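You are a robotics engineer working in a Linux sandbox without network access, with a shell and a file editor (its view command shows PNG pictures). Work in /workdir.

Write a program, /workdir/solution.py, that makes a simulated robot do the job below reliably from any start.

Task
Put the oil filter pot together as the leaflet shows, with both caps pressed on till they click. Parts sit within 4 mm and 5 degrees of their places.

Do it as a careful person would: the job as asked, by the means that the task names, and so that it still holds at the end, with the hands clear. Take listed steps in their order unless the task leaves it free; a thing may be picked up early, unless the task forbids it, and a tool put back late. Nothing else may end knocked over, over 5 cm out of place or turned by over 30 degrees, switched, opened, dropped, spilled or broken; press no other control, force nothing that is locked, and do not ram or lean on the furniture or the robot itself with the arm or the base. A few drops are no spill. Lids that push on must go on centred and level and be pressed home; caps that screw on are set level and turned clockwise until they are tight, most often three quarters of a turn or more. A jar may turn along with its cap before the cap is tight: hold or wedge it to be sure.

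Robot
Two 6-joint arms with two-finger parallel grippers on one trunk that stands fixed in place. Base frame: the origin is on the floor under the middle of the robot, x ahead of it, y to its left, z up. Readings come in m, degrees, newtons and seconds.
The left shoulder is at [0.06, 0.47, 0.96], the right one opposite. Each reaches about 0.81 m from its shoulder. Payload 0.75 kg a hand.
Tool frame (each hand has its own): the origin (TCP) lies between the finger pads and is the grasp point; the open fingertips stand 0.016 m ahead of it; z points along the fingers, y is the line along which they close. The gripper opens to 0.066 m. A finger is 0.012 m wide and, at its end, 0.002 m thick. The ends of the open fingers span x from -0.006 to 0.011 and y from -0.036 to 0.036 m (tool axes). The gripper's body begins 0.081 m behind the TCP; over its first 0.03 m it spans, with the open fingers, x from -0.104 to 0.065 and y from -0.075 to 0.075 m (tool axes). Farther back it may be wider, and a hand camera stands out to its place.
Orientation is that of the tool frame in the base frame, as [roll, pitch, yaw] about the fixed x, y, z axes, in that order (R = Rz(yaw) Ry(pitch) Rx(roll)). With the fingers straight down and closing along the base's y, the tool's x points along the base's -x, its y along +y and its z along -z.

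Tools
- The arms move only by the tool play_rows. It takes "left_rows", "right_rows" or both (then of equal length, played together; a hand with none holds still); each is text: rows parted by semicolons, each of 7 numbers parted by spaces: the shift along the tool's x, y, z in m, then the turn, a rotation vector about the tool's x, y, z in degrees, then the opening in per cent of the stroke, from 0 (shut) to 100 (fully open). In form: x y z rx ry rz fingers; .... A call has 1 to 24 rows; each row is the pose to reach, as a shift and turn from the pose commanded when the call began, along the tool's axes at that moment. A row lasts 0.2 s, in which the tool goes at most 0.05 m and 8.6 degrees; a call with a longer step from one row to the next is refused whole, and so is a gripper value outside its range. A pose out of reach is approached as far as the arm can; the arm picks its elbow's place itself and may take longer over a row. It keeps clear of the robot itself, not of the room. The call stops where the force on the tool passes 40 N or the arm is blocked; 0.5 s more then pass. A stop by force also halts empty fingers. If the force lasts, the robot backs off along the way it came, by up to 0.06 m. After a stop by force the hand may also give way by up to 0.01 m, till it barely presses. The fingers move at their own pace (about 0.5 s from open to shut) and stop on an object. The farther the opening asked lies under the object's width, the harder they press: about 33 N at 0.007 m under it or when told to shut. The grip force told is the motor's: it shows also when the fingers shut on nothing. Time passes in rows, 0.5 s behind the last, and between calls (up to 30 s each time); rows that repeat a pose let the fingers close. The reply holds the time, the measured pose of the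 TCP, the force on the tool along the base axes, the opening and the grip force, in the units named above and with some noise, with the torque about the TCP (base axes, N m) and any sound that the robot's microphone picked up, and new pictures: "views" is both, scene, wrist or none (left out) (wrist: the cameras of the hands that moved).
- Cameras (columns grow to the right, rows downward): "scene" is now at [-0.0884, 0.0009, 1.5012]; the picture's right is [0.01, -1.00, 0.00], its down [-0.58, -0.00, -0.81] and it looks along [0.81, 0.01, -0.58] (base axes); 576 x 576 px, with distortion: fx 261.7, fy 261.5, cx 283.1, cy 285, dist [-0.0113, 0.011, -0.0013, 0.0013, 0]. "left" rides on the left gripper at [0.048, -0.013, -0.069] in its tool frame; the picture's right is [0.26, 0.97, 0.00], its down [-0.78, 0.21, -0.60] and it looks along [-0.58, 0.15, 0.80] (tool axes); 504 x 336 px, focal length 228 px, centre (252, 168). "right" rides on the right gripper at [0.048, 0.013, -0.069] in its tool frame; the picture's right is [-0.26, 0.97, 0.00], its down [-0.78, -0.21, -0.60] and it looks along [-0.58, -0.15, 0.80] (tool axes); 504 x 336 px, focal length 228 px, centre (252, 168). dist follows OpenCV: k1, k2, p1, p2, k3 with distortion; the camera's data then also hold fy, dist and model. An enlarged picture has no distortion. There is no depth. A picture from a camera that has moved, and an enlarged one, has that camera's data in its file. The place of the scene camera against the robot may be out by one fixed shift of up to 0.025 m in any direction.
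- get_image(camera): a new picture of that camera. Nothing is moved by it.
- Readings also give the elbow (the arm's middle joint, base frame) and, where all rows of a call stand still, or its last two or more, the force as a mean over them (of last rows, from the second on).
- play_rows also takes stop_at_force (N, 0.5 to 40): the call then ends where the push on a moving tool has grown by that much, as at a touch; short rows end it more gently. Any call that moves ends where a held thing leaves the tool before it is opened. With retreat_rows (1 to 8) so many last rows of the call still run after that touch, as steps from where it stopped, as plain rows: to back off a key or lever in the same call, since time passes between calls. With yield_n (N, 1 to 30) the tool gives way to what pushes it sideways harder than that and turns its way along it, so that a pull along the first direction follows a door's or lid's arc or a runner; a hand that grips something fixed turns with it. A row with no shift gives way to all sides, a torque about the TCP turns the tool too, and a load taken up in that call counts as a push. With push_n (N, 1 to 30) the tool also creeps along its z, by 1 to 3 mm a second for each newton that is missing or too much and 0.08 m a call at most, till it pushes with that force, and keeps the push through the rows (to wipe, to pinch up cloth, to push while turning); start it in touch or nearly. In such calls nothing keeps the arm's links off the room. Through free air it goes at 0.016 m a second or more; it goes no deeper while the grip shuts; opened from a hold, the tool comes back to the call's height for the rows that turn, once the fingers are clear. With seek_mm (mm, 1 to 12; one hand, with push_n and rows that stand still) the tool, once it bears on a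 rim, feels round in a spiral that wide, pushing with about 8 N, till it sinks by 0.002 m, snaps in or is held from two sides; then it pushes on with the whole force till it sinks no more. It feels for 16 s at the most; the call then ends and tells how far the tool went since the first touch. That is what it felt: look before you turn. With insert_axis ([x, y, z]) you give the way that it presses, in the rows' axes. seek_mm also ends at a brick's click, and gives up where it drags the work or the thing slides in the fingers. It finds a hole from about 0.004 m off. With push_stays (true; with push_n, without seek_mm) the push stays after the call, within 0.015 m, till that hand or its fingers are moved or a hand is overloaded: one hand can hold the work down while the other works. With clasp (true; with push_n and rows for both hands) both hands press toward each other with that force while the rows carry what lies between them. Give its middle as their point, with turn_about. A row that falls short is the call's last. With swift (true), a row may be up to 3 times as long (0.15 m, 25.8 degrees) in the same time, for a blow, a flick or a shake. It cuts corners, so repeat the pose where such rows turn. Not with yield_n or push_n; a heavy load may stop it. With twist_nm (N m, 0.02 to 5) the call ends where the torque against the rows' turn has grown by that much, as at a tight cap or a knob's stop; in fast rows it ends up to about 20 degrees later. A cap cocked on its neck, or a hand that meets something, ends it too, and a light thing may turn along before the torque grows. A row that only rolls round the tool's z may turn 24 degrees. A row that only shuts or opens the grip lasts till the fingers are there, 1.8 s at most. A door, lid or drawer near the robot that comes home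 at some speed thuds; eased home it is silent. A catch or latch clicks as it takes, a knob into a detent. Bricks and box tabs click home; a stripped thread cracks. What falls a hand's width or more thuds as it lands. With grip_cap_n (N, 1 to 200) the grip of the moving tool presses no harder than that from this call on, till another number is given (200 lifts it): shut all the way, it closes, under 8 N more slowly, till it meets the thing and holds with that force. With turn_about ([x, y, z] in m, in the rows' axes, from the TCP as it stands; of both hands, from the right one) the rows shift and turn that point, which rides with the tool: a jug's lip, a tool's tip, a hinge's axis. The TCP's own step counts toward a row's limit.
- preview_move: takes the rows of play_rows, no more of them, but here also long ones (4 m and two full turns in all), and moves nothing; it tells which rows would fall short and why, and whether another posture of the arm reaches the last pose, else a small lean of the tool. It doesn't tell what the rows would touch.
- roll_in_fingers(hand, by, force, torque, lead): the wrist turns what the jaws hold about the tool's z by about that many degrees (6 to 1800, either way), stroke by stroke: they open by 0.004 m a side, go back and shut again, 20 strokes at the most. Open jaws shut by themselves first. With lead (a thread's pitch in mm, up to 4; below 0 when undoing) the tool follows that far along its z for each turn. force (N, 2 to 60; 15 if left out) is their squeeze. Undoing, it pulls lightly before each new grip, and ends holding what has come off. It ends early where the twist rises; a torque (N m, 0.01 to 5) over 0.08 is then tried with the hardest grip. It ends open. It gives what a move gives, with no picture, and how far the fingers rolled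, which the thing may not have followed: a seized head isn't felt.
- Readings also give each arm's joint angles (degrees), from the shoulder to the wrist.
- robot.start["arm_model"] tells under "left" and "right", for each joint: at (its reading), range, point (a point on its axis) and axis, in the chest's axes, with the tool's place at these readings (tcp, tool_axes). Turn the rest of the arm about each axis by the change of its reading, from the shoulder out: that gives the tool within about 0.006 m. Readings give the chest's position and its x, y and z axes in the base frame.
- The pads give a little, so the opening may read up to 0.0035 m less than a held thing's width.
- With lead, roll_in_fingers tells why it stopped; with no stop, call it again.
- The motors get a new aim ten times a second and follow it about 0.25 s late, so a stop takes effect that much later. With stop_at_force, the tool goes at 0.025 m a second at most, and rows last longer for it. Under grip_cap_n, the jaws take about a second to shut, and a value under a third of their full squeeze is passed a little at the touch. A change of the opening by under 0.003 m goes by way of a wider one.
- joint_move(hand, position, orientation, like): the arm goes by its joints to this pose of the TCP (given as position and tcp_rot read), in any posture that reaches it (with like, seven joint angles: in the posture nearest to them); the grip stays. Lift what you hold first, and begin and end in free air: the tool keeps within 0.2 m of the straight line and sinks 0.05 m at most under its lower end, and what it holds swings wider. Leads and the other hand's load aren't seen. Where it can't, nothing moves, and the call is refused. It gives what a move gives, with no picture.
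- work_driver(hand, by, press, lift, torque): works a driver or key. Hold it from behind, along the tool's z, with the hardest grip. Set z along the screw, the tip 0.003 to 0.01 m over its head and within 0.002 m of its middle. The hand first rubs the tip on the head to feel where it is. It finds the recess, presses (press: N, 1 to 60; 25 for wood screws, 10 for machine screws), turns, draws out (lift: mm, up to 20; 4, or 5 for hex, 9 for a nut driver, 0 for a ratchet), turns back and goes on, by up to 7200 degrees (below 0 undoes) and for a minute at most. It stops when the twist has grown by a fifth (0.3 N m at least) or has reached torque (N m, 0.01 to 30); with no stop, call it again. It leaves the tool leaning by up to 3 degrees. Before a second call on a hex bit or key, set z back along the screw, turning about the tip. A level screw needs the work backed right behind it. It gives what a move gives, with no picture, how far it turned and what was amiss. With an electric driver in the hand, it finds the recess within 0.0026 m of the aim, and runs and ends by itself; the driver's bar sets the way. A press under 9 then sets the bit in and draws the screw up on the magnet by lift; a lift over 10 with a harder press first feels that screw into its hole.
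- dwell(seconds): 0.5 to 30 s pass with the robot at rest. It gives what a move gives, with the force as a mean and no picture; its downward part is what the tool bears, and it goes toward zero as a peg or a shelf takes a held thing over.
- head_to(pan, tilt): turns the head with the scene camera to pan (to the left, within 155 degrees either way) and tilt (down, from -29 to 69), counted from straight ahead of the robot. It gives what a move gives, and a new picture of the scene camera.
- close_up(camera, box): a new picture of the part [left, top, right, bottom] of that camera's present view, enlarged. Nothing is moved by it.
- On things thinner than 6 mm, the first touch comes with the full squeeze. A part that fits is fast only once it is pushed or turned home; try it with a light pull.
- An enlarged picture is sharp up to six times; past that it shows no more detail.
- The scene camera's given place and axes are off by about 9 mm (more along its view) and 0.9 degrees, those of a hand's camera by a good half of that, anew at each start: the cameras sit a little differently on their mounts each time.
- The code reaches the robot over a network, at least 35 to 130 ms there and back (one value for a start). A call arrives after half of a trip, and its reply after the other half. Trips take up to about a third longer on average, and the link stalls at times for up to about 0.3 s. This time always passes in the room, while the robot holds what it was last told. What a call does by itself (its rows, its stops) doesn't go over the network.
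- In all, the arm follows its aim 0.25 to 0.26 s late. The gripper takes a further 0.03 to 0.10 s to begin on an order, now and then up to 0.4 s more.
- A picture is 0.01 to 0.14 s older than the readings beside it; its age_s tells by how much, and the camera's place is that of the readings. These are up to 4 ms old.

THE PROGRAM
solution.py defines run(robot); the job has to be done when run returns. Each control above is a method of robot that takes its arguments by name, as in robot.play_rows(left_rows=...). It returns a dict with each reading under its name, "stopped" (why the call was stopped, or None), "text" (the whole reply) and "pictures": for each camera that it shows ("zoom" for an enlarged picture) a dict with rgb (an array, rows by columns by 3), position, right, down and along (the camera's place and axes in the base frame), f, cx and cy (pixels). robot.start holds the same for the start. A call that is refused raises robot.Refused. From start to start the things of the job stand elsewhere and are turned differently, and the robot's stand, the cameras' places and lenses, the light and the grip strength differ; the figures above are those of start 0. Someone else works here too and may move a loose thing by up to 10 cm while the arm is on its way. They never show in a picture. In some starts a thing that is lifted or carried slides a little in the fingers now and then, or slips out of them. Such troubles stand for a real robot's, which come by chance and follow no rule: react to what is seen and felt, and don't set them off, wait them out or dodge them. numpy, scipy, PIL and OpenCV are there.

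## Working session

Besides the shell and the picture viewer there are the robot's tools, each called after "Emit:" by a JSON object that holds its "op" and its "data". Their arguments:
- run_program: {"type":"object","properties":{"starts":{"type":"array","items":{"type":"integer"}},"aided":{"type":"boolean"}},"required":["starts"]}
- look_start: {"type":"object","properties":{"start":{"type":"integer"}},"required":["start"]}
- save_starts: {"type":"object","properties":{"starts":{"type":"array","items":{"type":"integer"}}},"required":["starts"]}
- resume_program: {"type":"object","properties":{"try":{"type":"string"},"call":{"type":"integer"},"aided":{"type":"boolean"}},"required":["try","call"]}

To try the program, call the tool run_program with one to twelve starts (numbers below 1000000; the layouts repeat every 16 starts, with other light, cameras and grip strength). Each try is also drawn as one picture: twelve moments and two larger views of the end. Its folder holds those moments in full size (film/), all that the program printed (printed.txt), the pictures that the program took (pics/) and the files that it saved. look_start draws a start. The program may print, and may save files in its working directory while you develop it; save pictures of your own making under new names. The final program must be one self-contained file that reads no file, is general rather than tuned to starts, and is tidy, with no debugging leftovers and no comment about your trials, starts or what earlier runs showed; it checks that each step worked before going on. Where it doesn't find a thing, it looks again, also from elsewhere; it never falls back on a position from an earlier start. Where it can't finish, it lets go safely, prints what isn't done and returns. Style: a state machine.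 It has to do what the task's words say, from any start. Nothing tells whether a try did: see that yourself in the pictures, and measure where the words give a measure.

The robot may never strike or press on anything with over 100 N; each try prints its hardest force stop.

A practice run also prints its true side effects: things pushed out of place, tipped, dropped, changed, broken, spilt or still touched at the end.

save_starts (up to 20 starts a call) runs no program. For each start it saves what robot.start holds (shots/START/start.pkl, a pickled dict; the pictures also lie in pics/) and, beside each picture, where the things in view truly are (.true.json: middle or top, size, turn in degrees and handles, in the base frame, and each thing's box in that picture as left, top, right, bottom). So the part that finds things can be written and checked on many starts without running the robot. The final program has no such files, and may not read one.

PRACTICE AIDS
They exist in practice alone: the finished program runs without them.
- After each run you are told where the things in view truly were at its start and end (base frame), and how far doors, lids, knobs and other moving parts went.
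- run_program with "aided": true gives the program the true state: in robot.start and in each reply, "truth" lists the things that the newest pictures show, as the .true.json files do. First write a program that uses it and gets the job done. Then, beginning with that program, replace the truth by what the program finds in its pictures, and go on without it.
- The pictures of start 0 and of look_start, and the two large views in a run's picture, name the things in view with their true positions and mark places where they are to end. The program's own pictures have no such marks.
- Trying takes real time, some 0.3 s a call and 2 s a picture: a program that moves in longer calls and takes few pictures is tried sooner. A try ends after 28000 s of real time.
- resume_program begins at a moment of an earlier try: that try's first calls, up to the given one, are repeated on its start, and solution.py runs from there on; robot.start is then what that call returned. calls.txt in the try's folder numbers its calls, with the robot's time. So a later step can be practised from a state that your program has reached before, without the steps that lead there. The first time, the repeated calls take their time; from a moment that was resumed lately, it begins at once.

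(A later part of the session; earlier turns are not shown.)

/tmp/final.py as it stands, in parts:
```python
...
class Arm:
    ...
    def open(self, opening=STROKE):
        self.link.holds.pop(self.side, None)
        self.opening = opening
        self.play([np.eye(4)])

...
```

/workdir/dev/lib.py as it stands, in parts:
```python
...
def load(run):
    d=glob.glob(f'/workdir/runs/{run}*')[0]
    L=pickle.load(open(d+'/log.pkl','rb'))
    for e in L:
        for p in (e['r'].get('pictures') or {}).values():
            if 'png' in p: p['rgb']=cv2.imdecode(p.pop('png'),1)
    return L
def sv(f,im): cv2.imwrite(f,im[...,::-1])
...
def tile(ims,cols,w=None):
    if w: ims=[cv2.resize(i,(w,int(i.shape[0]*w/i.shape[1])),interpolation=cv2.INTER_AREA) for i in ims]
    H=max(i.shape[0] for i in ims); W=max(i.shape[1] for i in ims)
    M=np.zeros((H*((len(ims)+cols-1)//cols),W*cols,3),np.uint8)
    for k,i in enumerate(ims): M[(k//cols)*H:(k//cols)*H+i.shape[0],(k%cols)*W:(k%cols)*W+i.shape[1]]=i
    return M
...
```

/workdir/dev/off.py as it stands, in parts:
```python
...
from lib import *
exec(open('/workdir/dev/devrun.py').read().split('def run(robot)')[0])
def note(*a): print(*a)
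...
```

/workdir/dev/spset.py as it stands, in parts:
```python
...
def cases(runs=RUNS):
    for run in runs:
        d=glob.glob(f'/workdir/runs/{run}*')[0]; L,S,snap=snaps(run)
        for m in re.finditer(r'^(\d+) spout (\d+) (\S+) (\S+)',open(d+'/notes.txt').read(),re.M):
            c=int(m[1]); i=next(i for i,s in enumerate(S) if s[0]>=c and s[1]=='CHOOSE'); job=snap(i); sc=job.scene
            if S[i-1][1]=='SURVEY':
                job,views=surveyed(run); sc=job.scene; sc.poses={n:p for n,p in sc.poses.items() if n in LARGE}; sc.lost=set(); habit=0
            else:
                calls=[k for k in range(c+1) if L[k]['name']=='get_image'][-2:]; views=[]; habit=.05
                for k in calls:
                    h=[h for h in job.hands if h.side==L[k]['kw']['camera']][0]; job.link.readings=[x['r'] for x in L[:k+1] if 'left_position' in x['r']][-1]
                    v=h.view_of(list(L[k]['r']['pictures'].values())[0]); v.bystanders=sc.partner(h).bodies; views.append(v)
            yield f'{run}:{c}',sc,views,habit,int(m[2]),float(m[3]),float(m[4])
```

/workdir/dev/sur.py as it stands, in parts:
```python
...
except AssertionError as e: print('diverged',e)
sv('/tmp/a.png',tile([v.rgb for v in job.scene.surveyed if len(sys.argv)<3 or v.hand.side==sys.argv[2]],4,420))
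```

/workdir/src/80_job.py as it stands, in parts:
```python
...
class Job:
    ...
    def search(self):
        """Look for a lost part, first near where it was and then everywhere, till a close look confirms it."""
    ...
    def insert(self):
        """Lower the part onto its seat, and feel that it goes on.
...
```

```bash
cd /workdir; cat > dev/drops.py <<'EOF'
# drops.py RUN...: each drop, where the part truly was afterwards, and what followed
import glob,pickle,re,sys,numpy as np
N={'bowl':'filter bowl','support disc':'support disc','felt ring':'felt filter ring','cartridge':'charcoal cartridge','clamp cap':'clamp cap','strainer':'mesh strainer','lid':'oil pot lid','spout cap':'spout cap'}
for r in sys.argv[1:]:
  for d in sorted(glob.glob(f'/workdir/runs/{r}*')):
    print('##',d.split('/')[-1]); T=open(d+'/notes.txt').read(); L=pickle.load(open(d+'/log.pkl','rb')); first=int(T.split()[0])
    for l in T.split('\n'):
        m=re.match(r'(\d+) DROPPED (.*) (\[[^\]]*\]) (stopped|None)',l)
        if m:
            c=int(m[1]); t=[(k,x) for k in range(c-first+1,len(L)) for x in (L[k]['r'].get('truth') or []) if L[k]['r']['pictures'] and x.get('name')==N[m[2]]][:1]
            print(c,'DROPPED',m[2],m[3],'->',[(k+first,{a:b for a,b in x.items() if a not in('name','box','size')}) for k,x in t])
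        elif re.search(r'PLAN|SITS|HEARD (?!snap)|END|short|down .*False$',l): print('   ',l[:110])
EOF
python3 - <<'EOF'
import pickle
L=pickle.load(open('/workdir/runs/032_start18/log.pkl','rb')); print(L[-5]['r'].get('truth') or [e['r'].get('truth') for e in L if e['r'].get('truth')][-1])
EOF
python3 dev/drops.py 032_ | cut -c1-260
```

```text
[{'name': 'oil filter pot', 'centre': [0.408, 0.077, 0.988], 'size': [0.23, 0.132, 0.125], 'yaw': -90.0, 'tilt': 0, 'foot_top_z': [0.926, 1.051]}, {'name': 'filter bowl', 'centre': [0.438, 0.331, 0.972], 'size': [0.138, 0.138, 0.072], 'yaw': 125.0, 'tilt': 0, 'foot_top_z': [0.936, 1.008]}, {'name': 'felt filter ring', 'centre': [0.44, 0.319, 0.931], 'size': [0.054, 0.054, 0.01], 'yaw': 169.0, 'tilt': 0, 'foot_top_z': [0.926, 0.936]}, {'name': 'charcoal cartridge', 'centre': [0.345, 0.345, 0.935], 'size': [0.054, 0.054, 0.018], 'yaw': -90.0, 'tilt': 0, 'foot_top_z': [0.926, 0.944]}, {'name': 'mesh strainer', 'centre': [0.392, -0.138, 0.941], 'size': [0.138, 0.138, 0.03], 'yaw': -90.0, 'tilt': 0, 'foot_top_z': [0.926, 0.956]}, {'name': 'oil pot lid', 'centre': [0.39, -0.31, 0.951], 'size': [0.138, 0.138, 0.051], 'yaw': -90.0, 'tilt': 0, 'foot_top_z': [0.926, 0.977]}, {'name': 'clamp cap', 'centre': [0.506, 0.118, 0.928], 'size': [0.034, 0.034, 0.014], 'yaw': -77.0, 'tilt': 26, 'foot_top_z': [0.912, 0.943]}, {'name': 'spout cap', 'centre': [0.482, 0.254, 0.935], 'size': [0.023, 0.023, 0.018], 'yaw': 104.0, 'tilt': 0, 'foot_top_z': [0.926, 0.944]}, {'name': 'fork', 'centre': [0.595, 0.475, 0.925], 'size': [0.195, 0.025, 0.022], 'yaw': 78.0, 'tilt': 0, 'foot_top_z': [0.914, 0.936], 'handles': [[0.589, 0.448, 0.921]]}, {'name': 'skimmer', 'centre': [0.59, -0.15, 0.923], 'size': [0.344, 0.105, 0.019], 'yaw': -92.0, 'tilt': 0, 'foot_top_z':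 [0.914, 0.933], 'handles': [[0.594, -0.036, 0.922]]}, {'name': 'sheet of paper towel', 'centre': [0.605, -0.51, 0.914], 'corners': [[0.68, -0.65, 0.914], [0.68, -0.37, 0.915], [0.53, -0.37, 0.914], [0.53, -0.65, 0.914]], 'top_z': 0.915, 'own_corners': [[0.53, -0.37, 0.914], [0.53, -0.65, 0.914], [0.68, -0.65, 0.914], [0.68, -0.37, 0.915]], 'lies_open': 1.0}, {'name': 'oil pot leaflet', 'centre': [0.412, -0.664, 1.047], 'size': [0.42, 0.193, 0.265], 'yaw': -93.0, 'tilt': 0, 'foot_top_z': [0.914, 1.179]}, {'name': 'ramekin', 'centre': [0.72, -0.3, 0.937], 'size': [0.09, 0.088, 0.046], 'yaw': -90.0, 'tilt': 0, 'foot_top_z': [0.914, 0.96]}, {'name': 'tongs', 'centre': [0.6, 0.195, 0.929], 'size': [0.269, 0.045, 0.03], 'yaw': -86.0, 'tilt': 0, 'foot_top_z': [0.914, 0.944], 'handles': [[0.583, 0.226, 0.929]]}, {'name': 'raw fish steak', 'centre': [0.728, -0.163, 0.931], 'size': [0.045, 0.038, 0.026], 'yaw': 29.0, 'tilt': 0, 'foot_top_z': [0.918, 0.944]}, {'name': 'deep fryer heat dial', 'centre': [0.698, -0.615, 1.004], 'handles': [[0.696, -0.615, 1.004]], 'moves': 'turns', 'axis': [-1.0, 0.0, 0.0], 'pivot': [0.705, -0.615, 1.004], 'now': 270.0, 'shut_open': [270.0, 0.0]}]
## 032_start17
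    29 PLAN pot left False 1.8 lean 25 [408.  47. 926.]
    45 PLAN bowl left True 3.5 lean 20 [407.  42. 982.]
54 DROPPED bowl [ 390.   63. 1077.] -> [(58, {'centre': [0.407, 0.042, 1.018], 'yaw': 60.0, 'tilt': 0, 'foot_top_z': [0.982, 1.054]})]
    104 END the bowl isn't to be found
## 032_start18
    25 PLAN bowl left True 1.9 lean 15 [410.  80. 982.]
    34 HEARD thud
35 DROPPED bowl [ 439.  245. 1087.] -> [(39, {'centre': [0.438, 0.331, 0.972], 'yaw': 125.0, 'tilt': 0, 'foot_top_z': [0.936, 1.008]})]
    81 END the bowl isn't to be found
## 032_start21
    25 PLAN pot left False 1.7 lean 25 [420.  86. 926.]
    42 PLAN bowl left True 1.5 lean 20 [423.  83. 982.]
    48 PLAN bowl left True 1.4 lean 20 [423.  83. 982.]
    70 SITS bowl True False
    70 PLAN support disc left True 7.1 lean 30 [ 420.   81. 1026.]
    90 SITS support disc True False
    90 PLAN felt ring left True 3.4 lean 15 [ 421.   83. 1022.]
    100 HEARD thud
101 DROPPED felt ring [ 420.   84. 1088.] -> [(105, {'centre': [0.378, 0.098, 1.017], 'yaw': 51.0, 'tilt': 115, 'foot_top_z': [0.982, 1.052]})]
    105 SITS felt ring True False
    105 PLAN cartridge left True 3.8 lean 15 [ 421.   83. 1020.]
    114 HEARD thud
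115 DROPPED cartridge [ 430.  189. 1093.] -> [(119, {'centre': [0.412, 0.258, 0.935], 'yaw': -33.0, 'tilt': 0, 'foot_top_z': [0.926, 0.944]})]
    120 PLAN cartridge left True 3.3 lean 15 [ 421.   83. 1020.]
    139 SITS cartridge True False
    139 PLAN clamp cap left True 1.5 lean 10 [ 421.   83. 1023.]
    150 HEARD thud
151 DROPPED clamp cap [ 464.  177. 1065.] -> [(155, {'centre': [0.464, 0.176, 0.933], 'yaw': 141.0, 'tilt': 0, 'foot_top_z': [0.926, 0.94]})]
    156 PLAN clamp cap left True 2.8 lean 25 [ 421.   83. 1023.]
    175 SITS clamp cap True True
    175 PLAN strainer right True 5.3 lean 45 [ 419.   84. 1040.]
    187 short None .7
    205 SITS strainer True False
    205 PLAN lid right True 5.7 lean 50 [ 419.   83. 1049.]
217 DROPPED lid [ 406.   60. 1081.] -> [(221, {'centre': [0.401, 0.056, 1.082], 'yaw': -11.0, 'tilt': 0, 'foot_top_z': [1.057, 1.108]})]
    306 END the lid isn't to be found
## 032_start43
    25 PLAN bowl left True 1.1 lean 10 [405. 108. 982.]
    51 SITS bowl True False
    51 PLAN support disc left True 3.4 lean 5 [ 405.  103. 1012.]
    73 SITS support disc True False
    73 PLAN felt ring left True 2.9 lean 5 [ 406.  104. 1012.]
82 DROPPED felt ring [ 465.  282. 1017.] -> [(86, {'centre': [0.441, 0.378, 0.931], 'yaw': -91.0, 'tilt': 0, 'foot_top_z': [0.926, 0.936]})]
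    87 PLAN felt ring left True 2.9 lean 5 [ 406.  104. 1012.]
    105 SITS felt ring True False
    105 PLAN cartridge left True 3.2 lean 5 [ 405.  104. 1016.]
    113 HEARD thud
114 DROPPED cartridge [ 402.  268. 1050.] -> [(118, {'centre': [0.383, 0.315, 0.935], 'yaw': -57.0, 'tilt': 0, 'foot_top_z': [0.926, 0.944]})]
    119 PLAN cartridge left True 2.9 lean 5 [ 405.  104. 1016.]
    143 SITS cartridge True False
    143 PLAN clamp cap left True 0.7 lean 5 [ 410.  104. 1023.]
    166 SITS clamp cap True True
    166 PLAN strainer left True 3.9 lean 35 [ 406.  103. 1040.]
    193 SITS strainer True False
    193 PLAN lid right False 2.9 lean 0 [348. -72. 926.]
    205 PLAN lid left True 1.8 lean 25 [ 408.  106. 1049.]
    213 PLAN lid left True 3.7 lean 40 [ 408.  106. 1049.]
    245 SITS lid True False
    245 PLAN spout cap left True 0.7 lean 0 [ 410.  210. 1028.]
    247 PLAN spout cap left True 1.4 lean 0 [ 410.  210. 1028.]
    256 HEARD thud
257 DROPPED spout cap [ 362.  234. 1035.] -> [(261, {'centre': [0.29, 0.299, 0.935], 'yaw': -33.0, 'tilt': 180, 'foot_top_z': [0.926, 0.944]})]
    262 PLAN spout cap left True 0.2 lean 0 [ 410.  210. 1028.]
    497 END the step ALIGN did not work in 24 tries
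```

```bash
cd /workdir; export OMP_NUM_THREADS=1 OPENBLAS_NUM_THREADS=1; cat > /tmp/i.py <<'EOF'
import sys; sys.path.insert(0,'/workdir/dev')
from lib import *
ims=[]
for run,calls in (('032_start43',(261,262,264)),('032_start21',(105,221,223)),('032_start18',(39,)),('032_start17',(58,))):
    L=load(run)
    for c in calls:
        p=L[c]['r']['pictures']
        if p: im=list(p.values())[0]['rgb'].copy(); cv2.putText(im,f'{run}:{c}',(5,15),0,.5,(255,255,0)); ims.append(im)
sv('/tmp/a.png',tile(ims,3,504))
EOF
python3 /tmp/i.py; awk '$1>=101 && $1<=105' runs/032_start21/notes.txt | cut -c1-150
```

```text
101 == RECOVER 416s cpu 67
101 DROPPED felt ring [ 420.   84. 1088.] None ['thud', '']
101 == RELEASE 416s cpu 67
103 == INSPECT 419s cpu 67
105    left felt ring sup 0.85 0.72 seen 0.45 [ 0.5  0.3 -8.  -0.6  1.5]
105    left bowl sup 0.74 0.61 seen 0.62 [ 0.3  0.7  1.8 -0.4  0.2]
105 measured [0, 1] [-0.1  0.3 -0. ] 58.8 1.4
105 SITS felt ring True False
105 == CHOOSE 421s cpu 67
105 PLAN cartridge left True 3.8 lean 15 [ 421.   83. 1020.]
105 == APPROACH 422s cpu 67
105 go left 2 6
```

View /tmp/a.png

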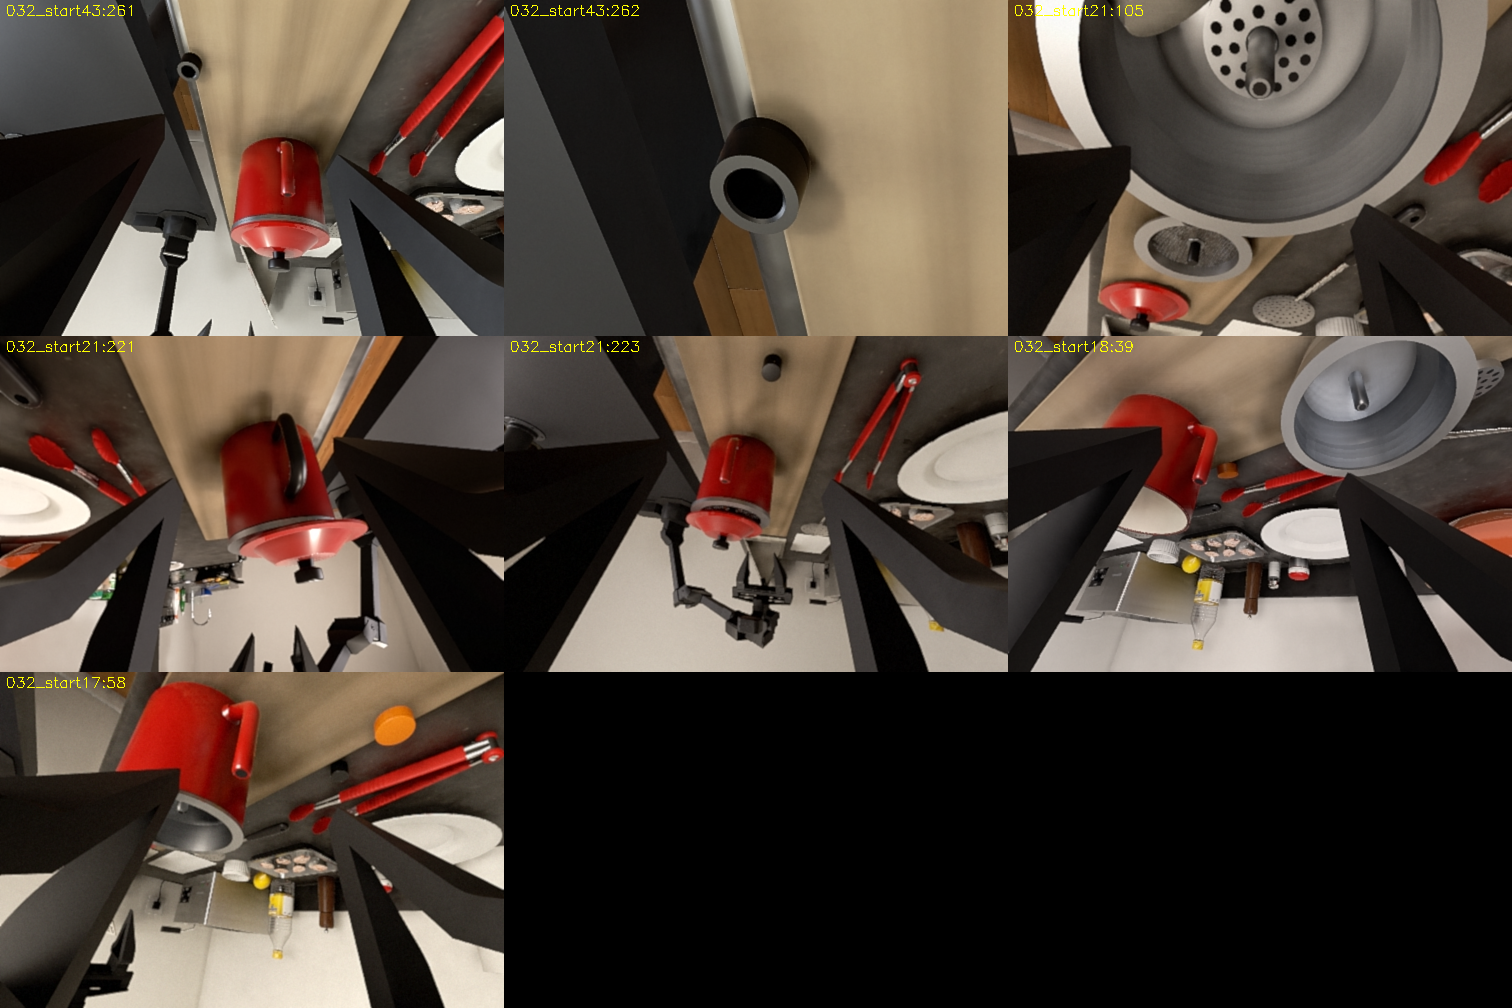

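```bash
cd /workdir; wc -l src/*.py; cat src/80_job.py
```

```text
   139 src/10_geometry.py
   201 src/20_shapes.py
    39 src/25_leaflet.py
   209 src/30_vision.py
   209 src/40_arm.py
    60 src/45_hand.py
   193 src/50_finding.py
   277 src/55_scene.py
   127 src/60_routes.py
   349 src/70_plans.py
   575 src/80_job.py
  2378 total


# ---------------------------------------------------------------- the job

# Tool poses as x, y, z, azimuth and lean: where each hand waits, and from where it first looks over the board.
PARKED = {'left': (0.34, 0.50, 1.30, -15, 65), 'right': (0.30, -0.36, 1.32, 20, 65)}
SURVEY = {'left': [(0.34, 0.30, 1.18, -90, 30), (0.48, 0.31, 1.15, -80, 10), (0.42, 0.42, 1.17, -90, 0),
                   (0.39, 0.37, 1.16, 50, -10), (0.47, 0.38, 1.19, 100, -20)],
          'right': [(0.28, -0.23, 1.18, 20, 15), (0.32, -0.23, 1.2, 0, 15), (0.32, -0.15, 1.14, 70, 0),
                    (0.41, -0.17, 1.14, 80, 15)]}
# How often a state may be entered for one part.
PATIENCE = 24


class State(Enum):
    CALIBRATE = auto()
    SURVEY = auto()
    CHOOSE = auto()
    SEARCH = auto()
    APPROACH = auto()
    GRASP = auto()
    SLIDE_POT = auto()
    SET_DOWN = auto()
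    CARRY = auto()
    ALIGN = auto()
    INSERT = auto()
    PRESS = auto()
    RELEASE = auto()
    INSPECT = auto()
    RECOVER = auto()
    GIVE_UP = auto()
    WITHDRAW = auto()
    DONE = auto()


def stance(x, y, z, azimuth, lean):
    return frame((x, y, z), tool_rotation(azimuth, lean))


def rim_points(name, pose, rims=None):
    """Points just outside a part's rims."""
    return apply(pose, np.vstack([circle(*rim + 0.002, 12) for rim in SHAPES[name].rims[:rims]]))


class Job:
    """The state machine. Each state is a method of that name, which gives the next state.

    plan is the carry at hand, host the pose of its seat as the working hand sees it, and watching the hands that look on.
    depth is how far into its seat the part was let go, and refuted lists the places where a part was looked for in vain.
    """

    def __init__(self, robot):
        self.link = Link(robot)
        self.hands = [Hand(self.link, side) for side in ('left', 'right')]
        self.scene = Scene(self.hands)
        self.plan = self.host = self.depth = self.pot_goal = self.trouble = None
        self.watching, self.seat_sighting, self.refuted, self.counts = [], [], [], Counter()

    def step(self, state):
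        try:
            if self.count(state) > PATIENCE:
                raise Trouble(f'the step {state.name} did not work in {PATIENCE} tries')
            return getattr(self, state.name.lower())()
        except Dropped:
            return State.WITHDRAW if self.trouble else State.RECOVER
        except Trouble as trouble:
            print(f'Trouble: {trouble}.')
            self.trouble = trouble
            return {State.GIVE_UP: State.WITHDRAW, State.WITHDRAW: State.DONE}.get(state, State.GIVE_UP)

    def count(self, event):
        """Count an event, and tell how often it has happened since the last part was fitted."""
        self.counts[event, len(self.scene.fitted)] += 1
        return self.counts[event, len(self.scene.fitted)]

    # -- moving and looking

    def go(self, hand, goal):
        """Bring a hand to a pose by a free way, and check that it got there."""
        gap, load = (hand.gap, self.plan) if hand.holding else (hand.opening, None)
        for _ in range(3):
            corners, spare = route(self.scene, hand, [hand.pose, goal], gap, self.obstacles(hand), load)
            note('go', hand.side, corners and len(corners), round(spare * 1000) if corners else None)
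            if spare < -0.04:
                break
            stopped = hand.swing(corners)
            if separation(hand.pose, goal)[0] < 0.02:
                return
            note('short', stopped, self.link.readings['text'][-300:])
            if stopped:
                hand.slide(raised(hand.pose, 0.05))
        raise Trouble(f'the {hand.side} hand finds no free way')

    def obstacles(self, hand):
        scene, plan = self.scene, self.plan
        if self.link.holds:
            scene.put(plan.name, plan.part)
        return scene.others(plan.name if hand.holding else None) + scene.partner(hand).bodies

    def make_room(self, hand, goal, *beyond):
        """Park the other hand if it is near this one's way to a pose, or near the poses beyond."""
        scene, partner, load = self.scene, self.scene.partner(hand), self.plan if hand.holding else None
        if not partner.holding and separation(partner.pose, stance(*PARKED[partner.side]))[0] > 0.05:
            way = [raised(blend(hand.pose, goal, share), rise) for share in (0.1, 0.3, 0.5, 0.75) for rise in (0, 0.1)]
            way += [goal, *beyond]
            rooms = [clearance(scene, hand, way, STROKE, bodies, load) for bodies in (partner.bodies, [])]
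            if (rooms[0] < np.minimum(rooms[1], 0.015)).any():
                self.go(partner, stance(*PARKED[partner.side]))

    def travel(self, hand, goal, *beyond):
        self.make_room(hand, goal, *beyond)
        self.go(hand, goal)

    def face(self, hand, points, handy, taken=()):
        """Bring a free hand to where it sees these points well."""
        self.obstacles(hand)
        tool = viewpoint(self.scene, hand, points, np.ones(len(points)), handy, taken)[1]
        note('face', hand.side, tool is not None)
        hand.opening = STROKE
        if tool is not None and separation(tool, hand.pose)[0] > 0.002:
            self.travel(hand, tool)

    def look(self, hand, points=None):
        view = hand.look(points)
        view.bystanders = self.scene.partner(hand).bodies
        return view

    def look_closely(self, hand, name, pose):
        """The pose of a part that is expected at about this one, from an enlarged picture; None if it isn't there."""
        shape = SHAPES[name]
        view = self.look(hand, np.vstack([apply(pose, circle(shape.radius + 0.018, z, 12)) for z in (0, shape.height)]))
        found = self.scene.pinpoint(view, name, pose)
        note('closely', hand.side, name, found is not None and ((pose_vector(found) - pose_vector(pose)) * [1e3, 1e3, 1e3, 1, 1]).round(1))
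        sketch(view, name, Fit(pose if found is None else found), [])
        return found

    def check_spout(self, hand, view):
        """See how the pot is turned, from this view and from one that shows what it hides."""
        scene = self.scene
        around = apply(scene.poses['pot'], circle(SPOUT_OUT * MM, 0.09, 36))
        hidden = around[~unhidden(view, around, scene.before(view))]
        self.face(hand, np.vstack([around, hidden, hidden]), raised(hand.pose, 0.03))
        scene.find_spout([view, self.look(hand)], 0.05)

    # -- the part and its seat

    @property
    def seat(self):
        return SEATS[self.plan.name]

    def on_axis(self, height):
        """The point on the seat's axis at a height in mm above the pot's foot."""
        return apply(self.host, UP * (height - home_height(self.seat.host)) * MM)

    def height_of(self, part):
        return apply(inverse(self.host), part[:3, 3])[2] / MM + home_height(self.seat.host)

    def offset_of(self, part):
        """The shift that brings a part's foot onto the seat's axis."""
        return self.on_axis(self.height_of(part)) - part[:3, 3]

    def misfit_of(self, part):
        """How far a part is off the seat's axis, in mm and in degrees."""
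        return np.linalg.norm(self.offset_of(part)) / MM, angle_between(part[:3, 2], self.host[:3, 2])

    def is_home(self, part):
        """Whether a part that is seen at this pose sits in its place. One that hangs on an edge stands higher there."""
        (off, tilt), ledge = self.misfit_of(part), min(self.seat.entry - self.seat.home, 14)
        return off < 8 and self.height_of(part) < self.seat.home + 0.75 * ledge \
            and np.radians(tilt) * SHAPES[self.plan.name].radius < 0.35 * ledge * MM

    def over_seat(self, height):
        """The tool's pose that holds the part level on its seat's axis at this height."""
        part = self.plan.part
        return self.plan.tool_for(frame(self.on_axis(height), turn_onto(part[:3, 2], self.host[:3, 2]) @ part[:3, :3]))

    def measure(self, part, error):
        """See where a part and its seat are. Gives the part's pose, or None, and whether the seat was seen.

        A hand that only looks on stands still, so what it saw of the seat holds when the part comes to hide that.
        """
        plan, scene = self.plan, self.scene
        names, expected, sightings = (plan.name, self.seat.host), [part, self.host], []
        for hand in self.watching:
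            foreign, poses = hand is not plan.hand, [part, self.host]
            view = self.look(hand, np.vstack([rim_points(*pair) for pair in zip(names, poses)]))
            for index, name in enumerate(names):
                others = scene.before(view, *names, 'pot') + [(SHAPES[names[1 - index]], poses[1 - index])]
                others += [(BODIES['pot'], scene.poses['pot'])] * ('pot' not in names)
                fit = refine(view, BODIES[name], poses[index], error + 0.005 * foreign, (5, 1.5)[index], others)
                if index == 0 and fit.support < 0.6 and plan.hand.holding:
                    swivelled = [refine(view, BODIES[name], pose, 0.012, 6, others) for pose in plan.swivels()]
                    better = [other for other in swivelled if other.credible and other.support > fit.support + 0.12]
                    fit = max(better, key=lambda fit: fit.support, default=fit)
                note('  ', hand.side, name, 'sup %.2f %.2f seen %.2f' % (fit.support, fit.least, fit.seen), ((pose_vector(fit.pose) - pose_vector(expected[index])) * [1e3, 1e3, 1e3, 1, 1]).round(1))
                sketch(view, name, fit, others)
                if not fit.credible:
                    continue
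                sighting = index, SHAPES[name].radius, view.eye, fit, foreign
                if foreign and index:
                    if fit.score > 0.35 or not self.seat_sighting:
                        self.seat_sighting = [sighting]
                    continue
                sightings.append(sighting)
                if foreign:
                    poses = [fit.pose, shifted(self.host, (fit.pose - part)[:3, 3])]
                elif not index:
                    part = poses[0] = fit.pose
        sightings += self.seat_sighting
        seen = [index for index, *_ in sightings]
        part, self.host = combine(expected, [[0.01] * 3 + [10, 10], [error] * 3 + [0.7, 0.7]], sightings)
        note('measured', seen, (self.offset_of(part) * 1000).round(1), round(self.height_of(part), 1), round(self.misfit_of(part)[1], 1))
        return part if 0 in seen else None, 1 in seen

    def call_observer(self):
        """Bring the other hand to where it sees the part and its seat."""
        plan, observer = self.plan, self.scene.partner(self.plan.hand)
        worker = hand_shape(round(HANDLING[plan.name].opening))
        taken = [(worker, plan.tool_for(plan.goal)), (worker, raised(plan.hand.pose, 0.02)),
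                 (SHAPES[plan.name], frame(self.on_axis(self.seat.entry + HEADROOM)))]
        self.face(observer, np.vstack([rim_points(plan.name, plan.part, 2), rim_points(self.seat.host, self.host, 2),
                                       rim_points(self.seat.host, self.host, 1)]), observer.pose, taken)
        self.watching, self.seat_sighting = [plan.hand, observer], []

    def centre(self, within):
        """Nudge the held part to within some mm of its seat's axis."""
        plan = self.plan
        for _ in range(6):
            if self.misfit_of(plan.part)[0] < within:
                break
            plan.hand.nudge(plan.part[:3, 3], 0.8 * self.offset_of(plan.part))
            note('nudged', (self.offset_of(plan.part) * 1000).round(1), round(self.height_of(plan.part), 1))

    def lose(self, name):
        self.scene.lost.add(name)
        return State.CHOOSE

    # -- the states

    def calibrate(self):
        """Find how each camera sits on its hand."""
        for hand in self.hands:
            for swerve in (0, -25, 25):
                x, y, z, azimuth, lean = PARKED[hand.side]
                hand.swing([hand.joints_for(stance(x, y, z, azimuth + swerve, lean - abs(swerve)))])
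                if hand.find_fingers(hand.look(), False) and hand.find_fingers(hand.close_up([102, 30, 402, 230]), True):
                    break
            else:
                raise Trouble(f"the {hand.side} camera doesn't show the fingers")
        return State.SURVEY

    def survey(self):
        """Look over the board, calibrate the arms, and find the parts."""
        scene, views = self.scene, self.scene.surveyed
        for shift in ((0, 0, 0), (0.03, -0.05, 0.01), (-0.03, 0.05, 0.03)):
            for hand in self.hands:
                for spot in SURVEY[hand.side]:
                    hand.swing([lifted(hand, shifted(stance(*spot), shift), 0)])
                    views.append(hand.look())
            scene.find_large(views)
            if all(name in scene.poses for name in LARGE):
                break
        if 'pot' not in scene.poses:
            raise Trouble("the pot isn't to be seen")
        scene.find_spout(views)
        scene.find_board(views)
        scene.learn_colours(views)
        for name in SMALL:
            scene.find_small(views, name)
        scene.lost.update(name for name in SEATS if name not in scene.poses)
        note({name: (pose[:3, 3] * 1000).round().tolist() for name, pose in scene.poses.items()}, scene.lost)
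        return State.CHOOSE

    def choose(self):
        """Decide what to carry next, and where to."""
        scene = self.scene
        if scene.lost:
            return State.SEARCH
        if not scene.pending:
            return State.WITHDRAW
        name, plan = scene.pending[0], None
        if self.link.holds:
            plan = plan_held(scene, self.plan) or plan_set_aside(scene, self.plan)
        elif not scene.fitted and self.counts['pot moved', 0] < 6:
            plan, self.pot_goal = plan_ahead(scene, self.pot_goal)
        plan = plan or plan_part(scene, name, 5 if self.count('planned') < 4 else AWKWARD, True)
        if not plan:
            raise Trouble(f'there is no way to bring the {name} to its place')
        self.plan = plan
        note('PLAN', plan.name, plan.hand.side, plan.final, round(plan.cost, 1), 'lean', round(180 - tilt_of(plan.in_hand)), (plan.goal[:3, 3] * 1000).round())
        if self.link.holds:
            return State.CARRY if plan.final else State.SET_DOWN
        return State.APPROACH

    def search(self):
        """Look for a lost part, first near where it was and then everywhere, till a close look confirms it."""
        scene = self.scene
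        name = next(name for name in SHAPES if name in scene.lost)
        shown = scene.crown if name == 'pot' else name
        spots = np.vstack([feet for _, feet in scene.resting_places(shown, 0.03)][:1]) + UP * (SHAPES[shown].height + 0.004)
        chances, eyes = scene.chances(name, spots), []
        doubted = [pose for other, pose in self.refuted if other == name] * 2
        for _ in range(6 if self.link.holds else 20):
            apart = np.linalg.norm(spots[:, None] - spots, axis=2)
            near = apart[((apart < 0.1) @ chances).argmax()] < 0.16
            choices = [(*viewpoint(scene, hand, spots[near], chances[near], hand.pose, used=eyes), hand)
                       for hand in self.hands if not hand.holding]
            _, tool, seen, hand = max(choices, key=lambda choice: choice[0])
            chances[near] *= 0.7
            if tool is None:
                continue
            chances[np.flatnonzero(near)[seen]] *= 0.2
            note('search', name, hand.side, round(_, 2), seen.mean().round(2), np.average(spots[near], 0).round(2))
            hand.opening = STROKE
            if separation(tool, hand.pose)[0] > 0.002:
                self.travel(hand, tool)
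            view = self.look(hand)
            eyes.append(view.eye)
            fits = [fit for fit in scene.recognise(view, shown, doubt=0.1)
                    if sum(level_distance(fit.pose, pose) < 0.012 for pose in doubted) < 2]
            for fit in fits[:2]:
                doubted.append(fit.pose)
                found = self.look_closely(hand, shown, fit.pose)
                if found is not None:
                    scene.put(name, found @ frame(-UP * home_height(shown) * MM) if name == 'pot' else found)
                    if name == 'pot':
                        self.check_spout(hand, view)
                    return State.CHOOSE
        if self.refuted:
            self.refuted.clear()
            return State.SEARCH
        if not self.link.holds:
            raise Trouble(f"the {name} isn't to be found")
        self.plan = plan_set_aside(scene, self.plan)
        return State.SET_DOWN

    def approach(self):
        """Bring the open hand over the part, and check that the part lies as was thought."""
        plan, scene = self.plan, self.scene
        hand, name = plan.hand, plan.name
        hand.opening = STROKE
        self.travel(hand, backed_off(plan.tool_for(plan.start), name), plan.tool_for(plan.start))
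        found = self.look_closely(hand, name, plan.start)
        if found is None:
            scene.lost.add(name)
            self.face(hand, rim_points(name, plan.start, 1), raised(hand.pose, 0.08))
            found = self.look_closely(hand, name, plan.start)
        if found is None:
            self.refuted.append((name, plan.start))
            return State.SEARCH
        scene.put(name, found)
        distance, angle = separation(found, plan.start)
        if distance > 0.008 or angle > 6:
            return State.CHOOSE
        plan.start, pick = found, plan.tool_for(found)
        if separation(hand.pose, backed_off(pick, name))[0] > 0.02:
            self.travel(hand, backed_off(pick, name), pick)
        return State.GRASP

    def grasp(self):
        """Go down round the part, grip it, and lift it."""
        plan = self.plan
        hand, name, handling, pick = plan.hand, plan.name, HANDLING[plan.name], plan.tool_for(plan.start)
        hand.opening = handling.opening * MM
        hand.settle(backed_off(pick, name, 0.8), 2 * MM, 3)
        hand.slide(backed_off(pick, name, 0.5))
        stopped = hand.slide(raised(pick, 0.003), 0.025, stop_at_force=12)
        if not stopped or separation(hand.pose, pick)[0] < 0.008:
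            hand.settle(pick, 1.2 * MM, 3)
            hand.grip(handling.width * MM)
        note('down', bool(stopped), ((hand.pose - pick)[:3, 3] * 1000).round(1), hand.gap, hand.holding)
        if not hand.holding:
            hand.open(handling.opening * MM)
            hand.slide(backed_off(pick, name))
            self.refuted += [(name, plan.start)] * (self.count('missed') % 3 == 0)
            return self.lose(name)
        centred = plan.in_hand[1, 3]
        plan.in_hand = inverse(hand.pose) @ plan.start
        plan.in_hand[1, 3] = centred
        if name == 'pot':
            return State.SLIDE_POT
        above = (plan.start[2, 3] - BOARD_Z) / MM
        rise = max(self.seat.entry + HEADROOM - above, 25) if above > 30 else 25
        low, high = raised(hand.pose, 8 * MM), raised(hand.pose, rise * MM)
        rooms = clearance(self.scene, hand, [low, high], hand.gap, self.scene.sure_others(name), plan)
        note('lift', (rooms * 1000).round())
        hand.slide(low if above < 30 and rooms[1] < min(rooms[0], 0.003) else high)
        return State.CARRY if plan.final else State.SET_DOWN

    def slide_pot(self):
        """Slide the pot along the board, which goes on bearing some of its weight, and then see where it stands."""
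        plan = self.plan
        hand, goal = plan.hand, plan.tool_for(plan.goal)
        self.count('pot moved')
        self.make_room(hand, goal)
        stopped = hand.slide(raised(goal, 0.012), 0.05)
        note('slid', stopped, ((hand.pose - goal)[:3, 3] * 1000).round(1), hand.gap)
        hand.slide(shifted(hand.pose, (goal - hand.pose)[:3, 3] * [not stopped, not stopped, 1] - UP * 0.008), 0.03)
        note('slid', ((hand.pose - goal)[:3, 3] * 1000).round(1), hand.gap)
        self.scene.put('pot', shifted(plan.goal, (plan.part - plan.goal)[:3, 3] * [1, 1, 0]))
        hand.open(HANDLING['pot'].opening * MM)
        hand.slide(backed_off(hand.pose, 'pot'))
        return self.lose('pot')

    def set_down(self):
        """Put the part down on the board."""
        plan = self.plan
        hand, down = plan.hand, plan.tool_for(plan.goal)
        self.travel(hand, raised(down, 0.025), down)
        hand.slide(raised(down, 0.012))
        hand.slide(raised(down, -0.004), 0.025, stop_at_force=7)
        note('set down', bool(self.link.readings['stopped']), ((hand.pose - down)[:3, 3] * 1000).round(1), hand.gap)
        self.scene.put(plan.name, shifted(plan.goal, (plan.part - plan.goal)[:3, 3] * [1, 1, 0]))
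        hand.open(HANDLING[plan.name].opening * MM)
        hand.slide(backed_off(hand.pose, plan.name))
        return State.CHOOSE

    def carry(self):
        """Bring the part over its seat. The other hand looks on where the part hides its seat or has little play."""
        plan, pot = self.plan, self.scene.poses['pot']
        self.host = seat_pose(pot, plan.name, home_height(self.seat.host))
        self.watching, self.seat_sighting, self.link.sounds = [plan.hand], [], []
        down = plan.tool_for(plan.goal)
        aside = shifted(down, unit((plan.hand.shoulder - down[:3, 3]) * [1, 1, 0]) * 0.03 * (plan.name in LARGE))
        rise = self.seat.entry + HEADROOM - self.height_of(plan.goal)
        waiting = [raised(aside, (rise + extra) * MM) for extra in (12, 6, 0)]
        self.travel(plan.hand, next((tool for tool in waiting if plan.hand.leeway(tool) > 0), waiting[-1]), down)
        if plan.name in LARGE or self.seat.play < 3:
            self.call_observer()
        return State.ALIGN

    def align(self):
        """Measure how the part lies in the hand and over its seat, and correct till it is level and centred just above."""
        plan, seat, hand = self.plan, self.seat, self.plan.hand
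        for turn_ in range(6):
            part, host_seen = self.measure(plan.part, 0.004 if turn_ else 0.009)
            if part is None or not (host_seen or turn_):
                return self.unseen(part)
            slid = separation(part, plan.part)
            plan.in_hand = inverse(hand.pose) @ part
            if slid[0] > 0.008 or slid[1] > 8:
                return State.CHOOSE
            (off, tilt), above = self.misfit_of(part), self.height_of(part) - seat.entry
            if above < 11 and off < seat.play * (0.4 + 0.1 * turn_) and tilt < 2.5 + turn_ / 2:
                return State.INSERT
            if above > 10 or off > 5 or tilt > 2.5:
                for height in (13, 6):
                    hand.slide(self.over_seat(seat.entry + height))
            self.centre(0.3 * seat.play)
        hand.slide(self.over_seat(seat.entry + HEADROOM))
        return State.ALIGN

    def unseen(self, part):
        """What to do when the held part, or else its seat, didn't show."""
        plan = self.plan
        if len(self.watching) == 1:
            self.call_observer()
            return State.ALIGN
        if part is not None:
            return self.lose('pot')
        self.plan = plan_relay(self.scene, self.scene, plan.name, [plan.hold]) or plan_set_aside(self.scene, plan)
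        return State.SET_DOWN

    def insert(self):
        """Lower the part onto its seat, and feel that it goes on.

        The joints' friction can set off a stop on force, so a stop only counts where the part sinks no further at its entry.
        """
        plan, seat, hand = self.plan, self.seat, self.plan.hand
        depth = self.height_of(plan.goal) if seat.release else seat.home + (-3 if plan.name in CAPS else 1)
        for force in (7, 7, 9, 11, 13):
            before, way = self.height_of(plan.part), self.on_axis(depth) - plan.part[:3, 3]
            entered = before < seat.entry - 8
            hand.slide(shifted(hand.pose, way * UP if entered else way), 0.02, stop_at_force=force if entered else 7)
            note('inserted', bool(self.link.readings['stopped']), round(self.height_of(plan.part), 1), round(depth, 1), self.link.readings[hand.side + '_ft_force'], (self.offset_of(plan.part) * 1000).round(1), self.link.clicked)
            if not max(depth, seat.home) + 3.5 < self.height_of(plan.part) < max(before - 1.5, seat.entry - 12):
                break
        if self.height_of(plan.part) > max(seat.entry - 3.5, depth + 4):
            hand.slide(raised(hand.pose, (seat.entry + 12 - self.height_of(plan.part)) * MM))
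            return State.ALIGN
        if plan.name in ('strainer', 'lid'):
            self.centre(0.5)
        return State.PRESS if plan.name in CAPS else State.RELEASE

    def press(self):
        """Press a cap, harder and harder, till it clicks."""
        plan, seat, hand = self.plan, self.seat, self.plan.hand
        for force in (9, 12, 15, 18, 22):
            if self.link.clicked or self.height_of(plan.part) < seat.home - 4:
                break
            hand.push(-UP, force, 1.6)
            note('push', force, round(self.height_of(plan.part), 1), self.link.readings[hand.side + '_ft_force'], (self.offset_of(plan.part) * 1000).round(1), self.link.clicked)
        hand.push(-UP, 2, 1.6)
        note('eased', round(self.height_of(plan.part), 1), self.link.readings[hand.side + '_ft_force'], self.link.clicked)
        if self.link.clicked:
            return State.RELEASE
        hand.slide(raised(hand.pose, (seat.entry + HEADROOM - self.height_of(plan.part)) * MM))
        return State.ALIGN

    def release(self):
        """Let go, and rise clear of the part."""
        plan, hand = self.plan, self.plan.hand
        self.depth = self.seat.entry - self.height_of(plan.part)
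        hand.open(HANDLING[plan.name].opening * MM)
        hand.slide(raised(hand.pose, max(self.depth + HEADROOM + 10, 0) * MM))
        return State.INSPECT

    def inspect(self):
        """Check that the part sits in its place. One that lies amiss in two views is picked up again.

        A cap must have clicked. Where a ring's outline doesn't show, its colour must show round the post.
        """
        plan, seat, scene = self.plan, self.seat, self.scene
        home = frame(self.on_axis(seat.home), self.host[:3, :3])
        scene.put(plan.name, home)
        plan.hand.open()
        part, _ = self.measure(home, 0.005)
        if part is None or not self.is_home(part):
            self.watching, self.seat_sighting = [plan.hand], []
            self.face(plan.hand, rim_points(plan.name, home, 1), raised(plan.hand.pose, 0.05))
            again, _ = self.measure(home, 0.009)
            part = part if again is None and plan.name in LARGE else again
        if part is not None:
            scene.put(plan.name, part)
        if plan.name in CAPS:
            sits = self.link.clicked and (part is None or self.is_home(part))
        elif part is None:
            sits = plan.name in SMALL and self.depth > 3 and scene.looks_like(self.look(plan.hand), plan.name, home)
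        else:
            sits = self.is_home(part)
        note('SITS', plan.name, sits, self.link.clicked)
        if not sits:
            return self.lose(plan.name) if part is None else State.CHOOSE
        if seat.host != 'spout':
            scene.put('pot', shifted(scene.poses['pot'], (self.on_axis(0) - scene.place('pot')) * [1, 1, 0]))
        scene.fit(plan.name)
        return State.CHOOSE

    def recover(self):
        """After a part has slipped out: see whether it fell into place, else look for it below where it was lost."""
        plan, scene = self.plan, self.scene
        hand, part = plan.hand, plan.part
        note('DROPPED', plan.name, (part[:3, 3] * 1000).round(), self.link.readings['stopped'], self.link.sounds)
        if plan.final and level_distance(part, plan.goal) < 0.015:
            return State.RELEASE
        hand.open(HANDLING[plan.name].opening * MM)
        hand.slide(raised(hand.pose, 0.03))
        scene.put(plan.name, frame((*part[:2, 3], BOARD_Z)))
        return self.lose(plan.name)

    def give_up(self):
        """Put down what a hand still holds."""
        if self.link.holds and self.plan.name == 'pot':
            self.plan.hand.open(HANDLING['pot'].opening * MM)
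        elif self.link.holds:
            self.plan = plan_set_aside(self.scene, self.plan)
            self.set_down()
        return State.WITHDRAW

    def withdraw(self):
        """Take the hands clear, and tell what isn't done."""
        if self.scene.pending:
            print('Not done:', ', '.join(self.scene.pending) + ' not in place.')
        else:
            print('Done: all parts are in place, and both caps have clicked.')
        for hand in self.hands if self.scene.board is not None else ():
            if not hand.holding:
                self.go(hand, stance(*PARKED[hand.side]))
        return State.DONE


def run(robot):
    job, state = Job(robot), State.CALIBRATE
    while state is not State.DONE:
        state = job.step(state)
```

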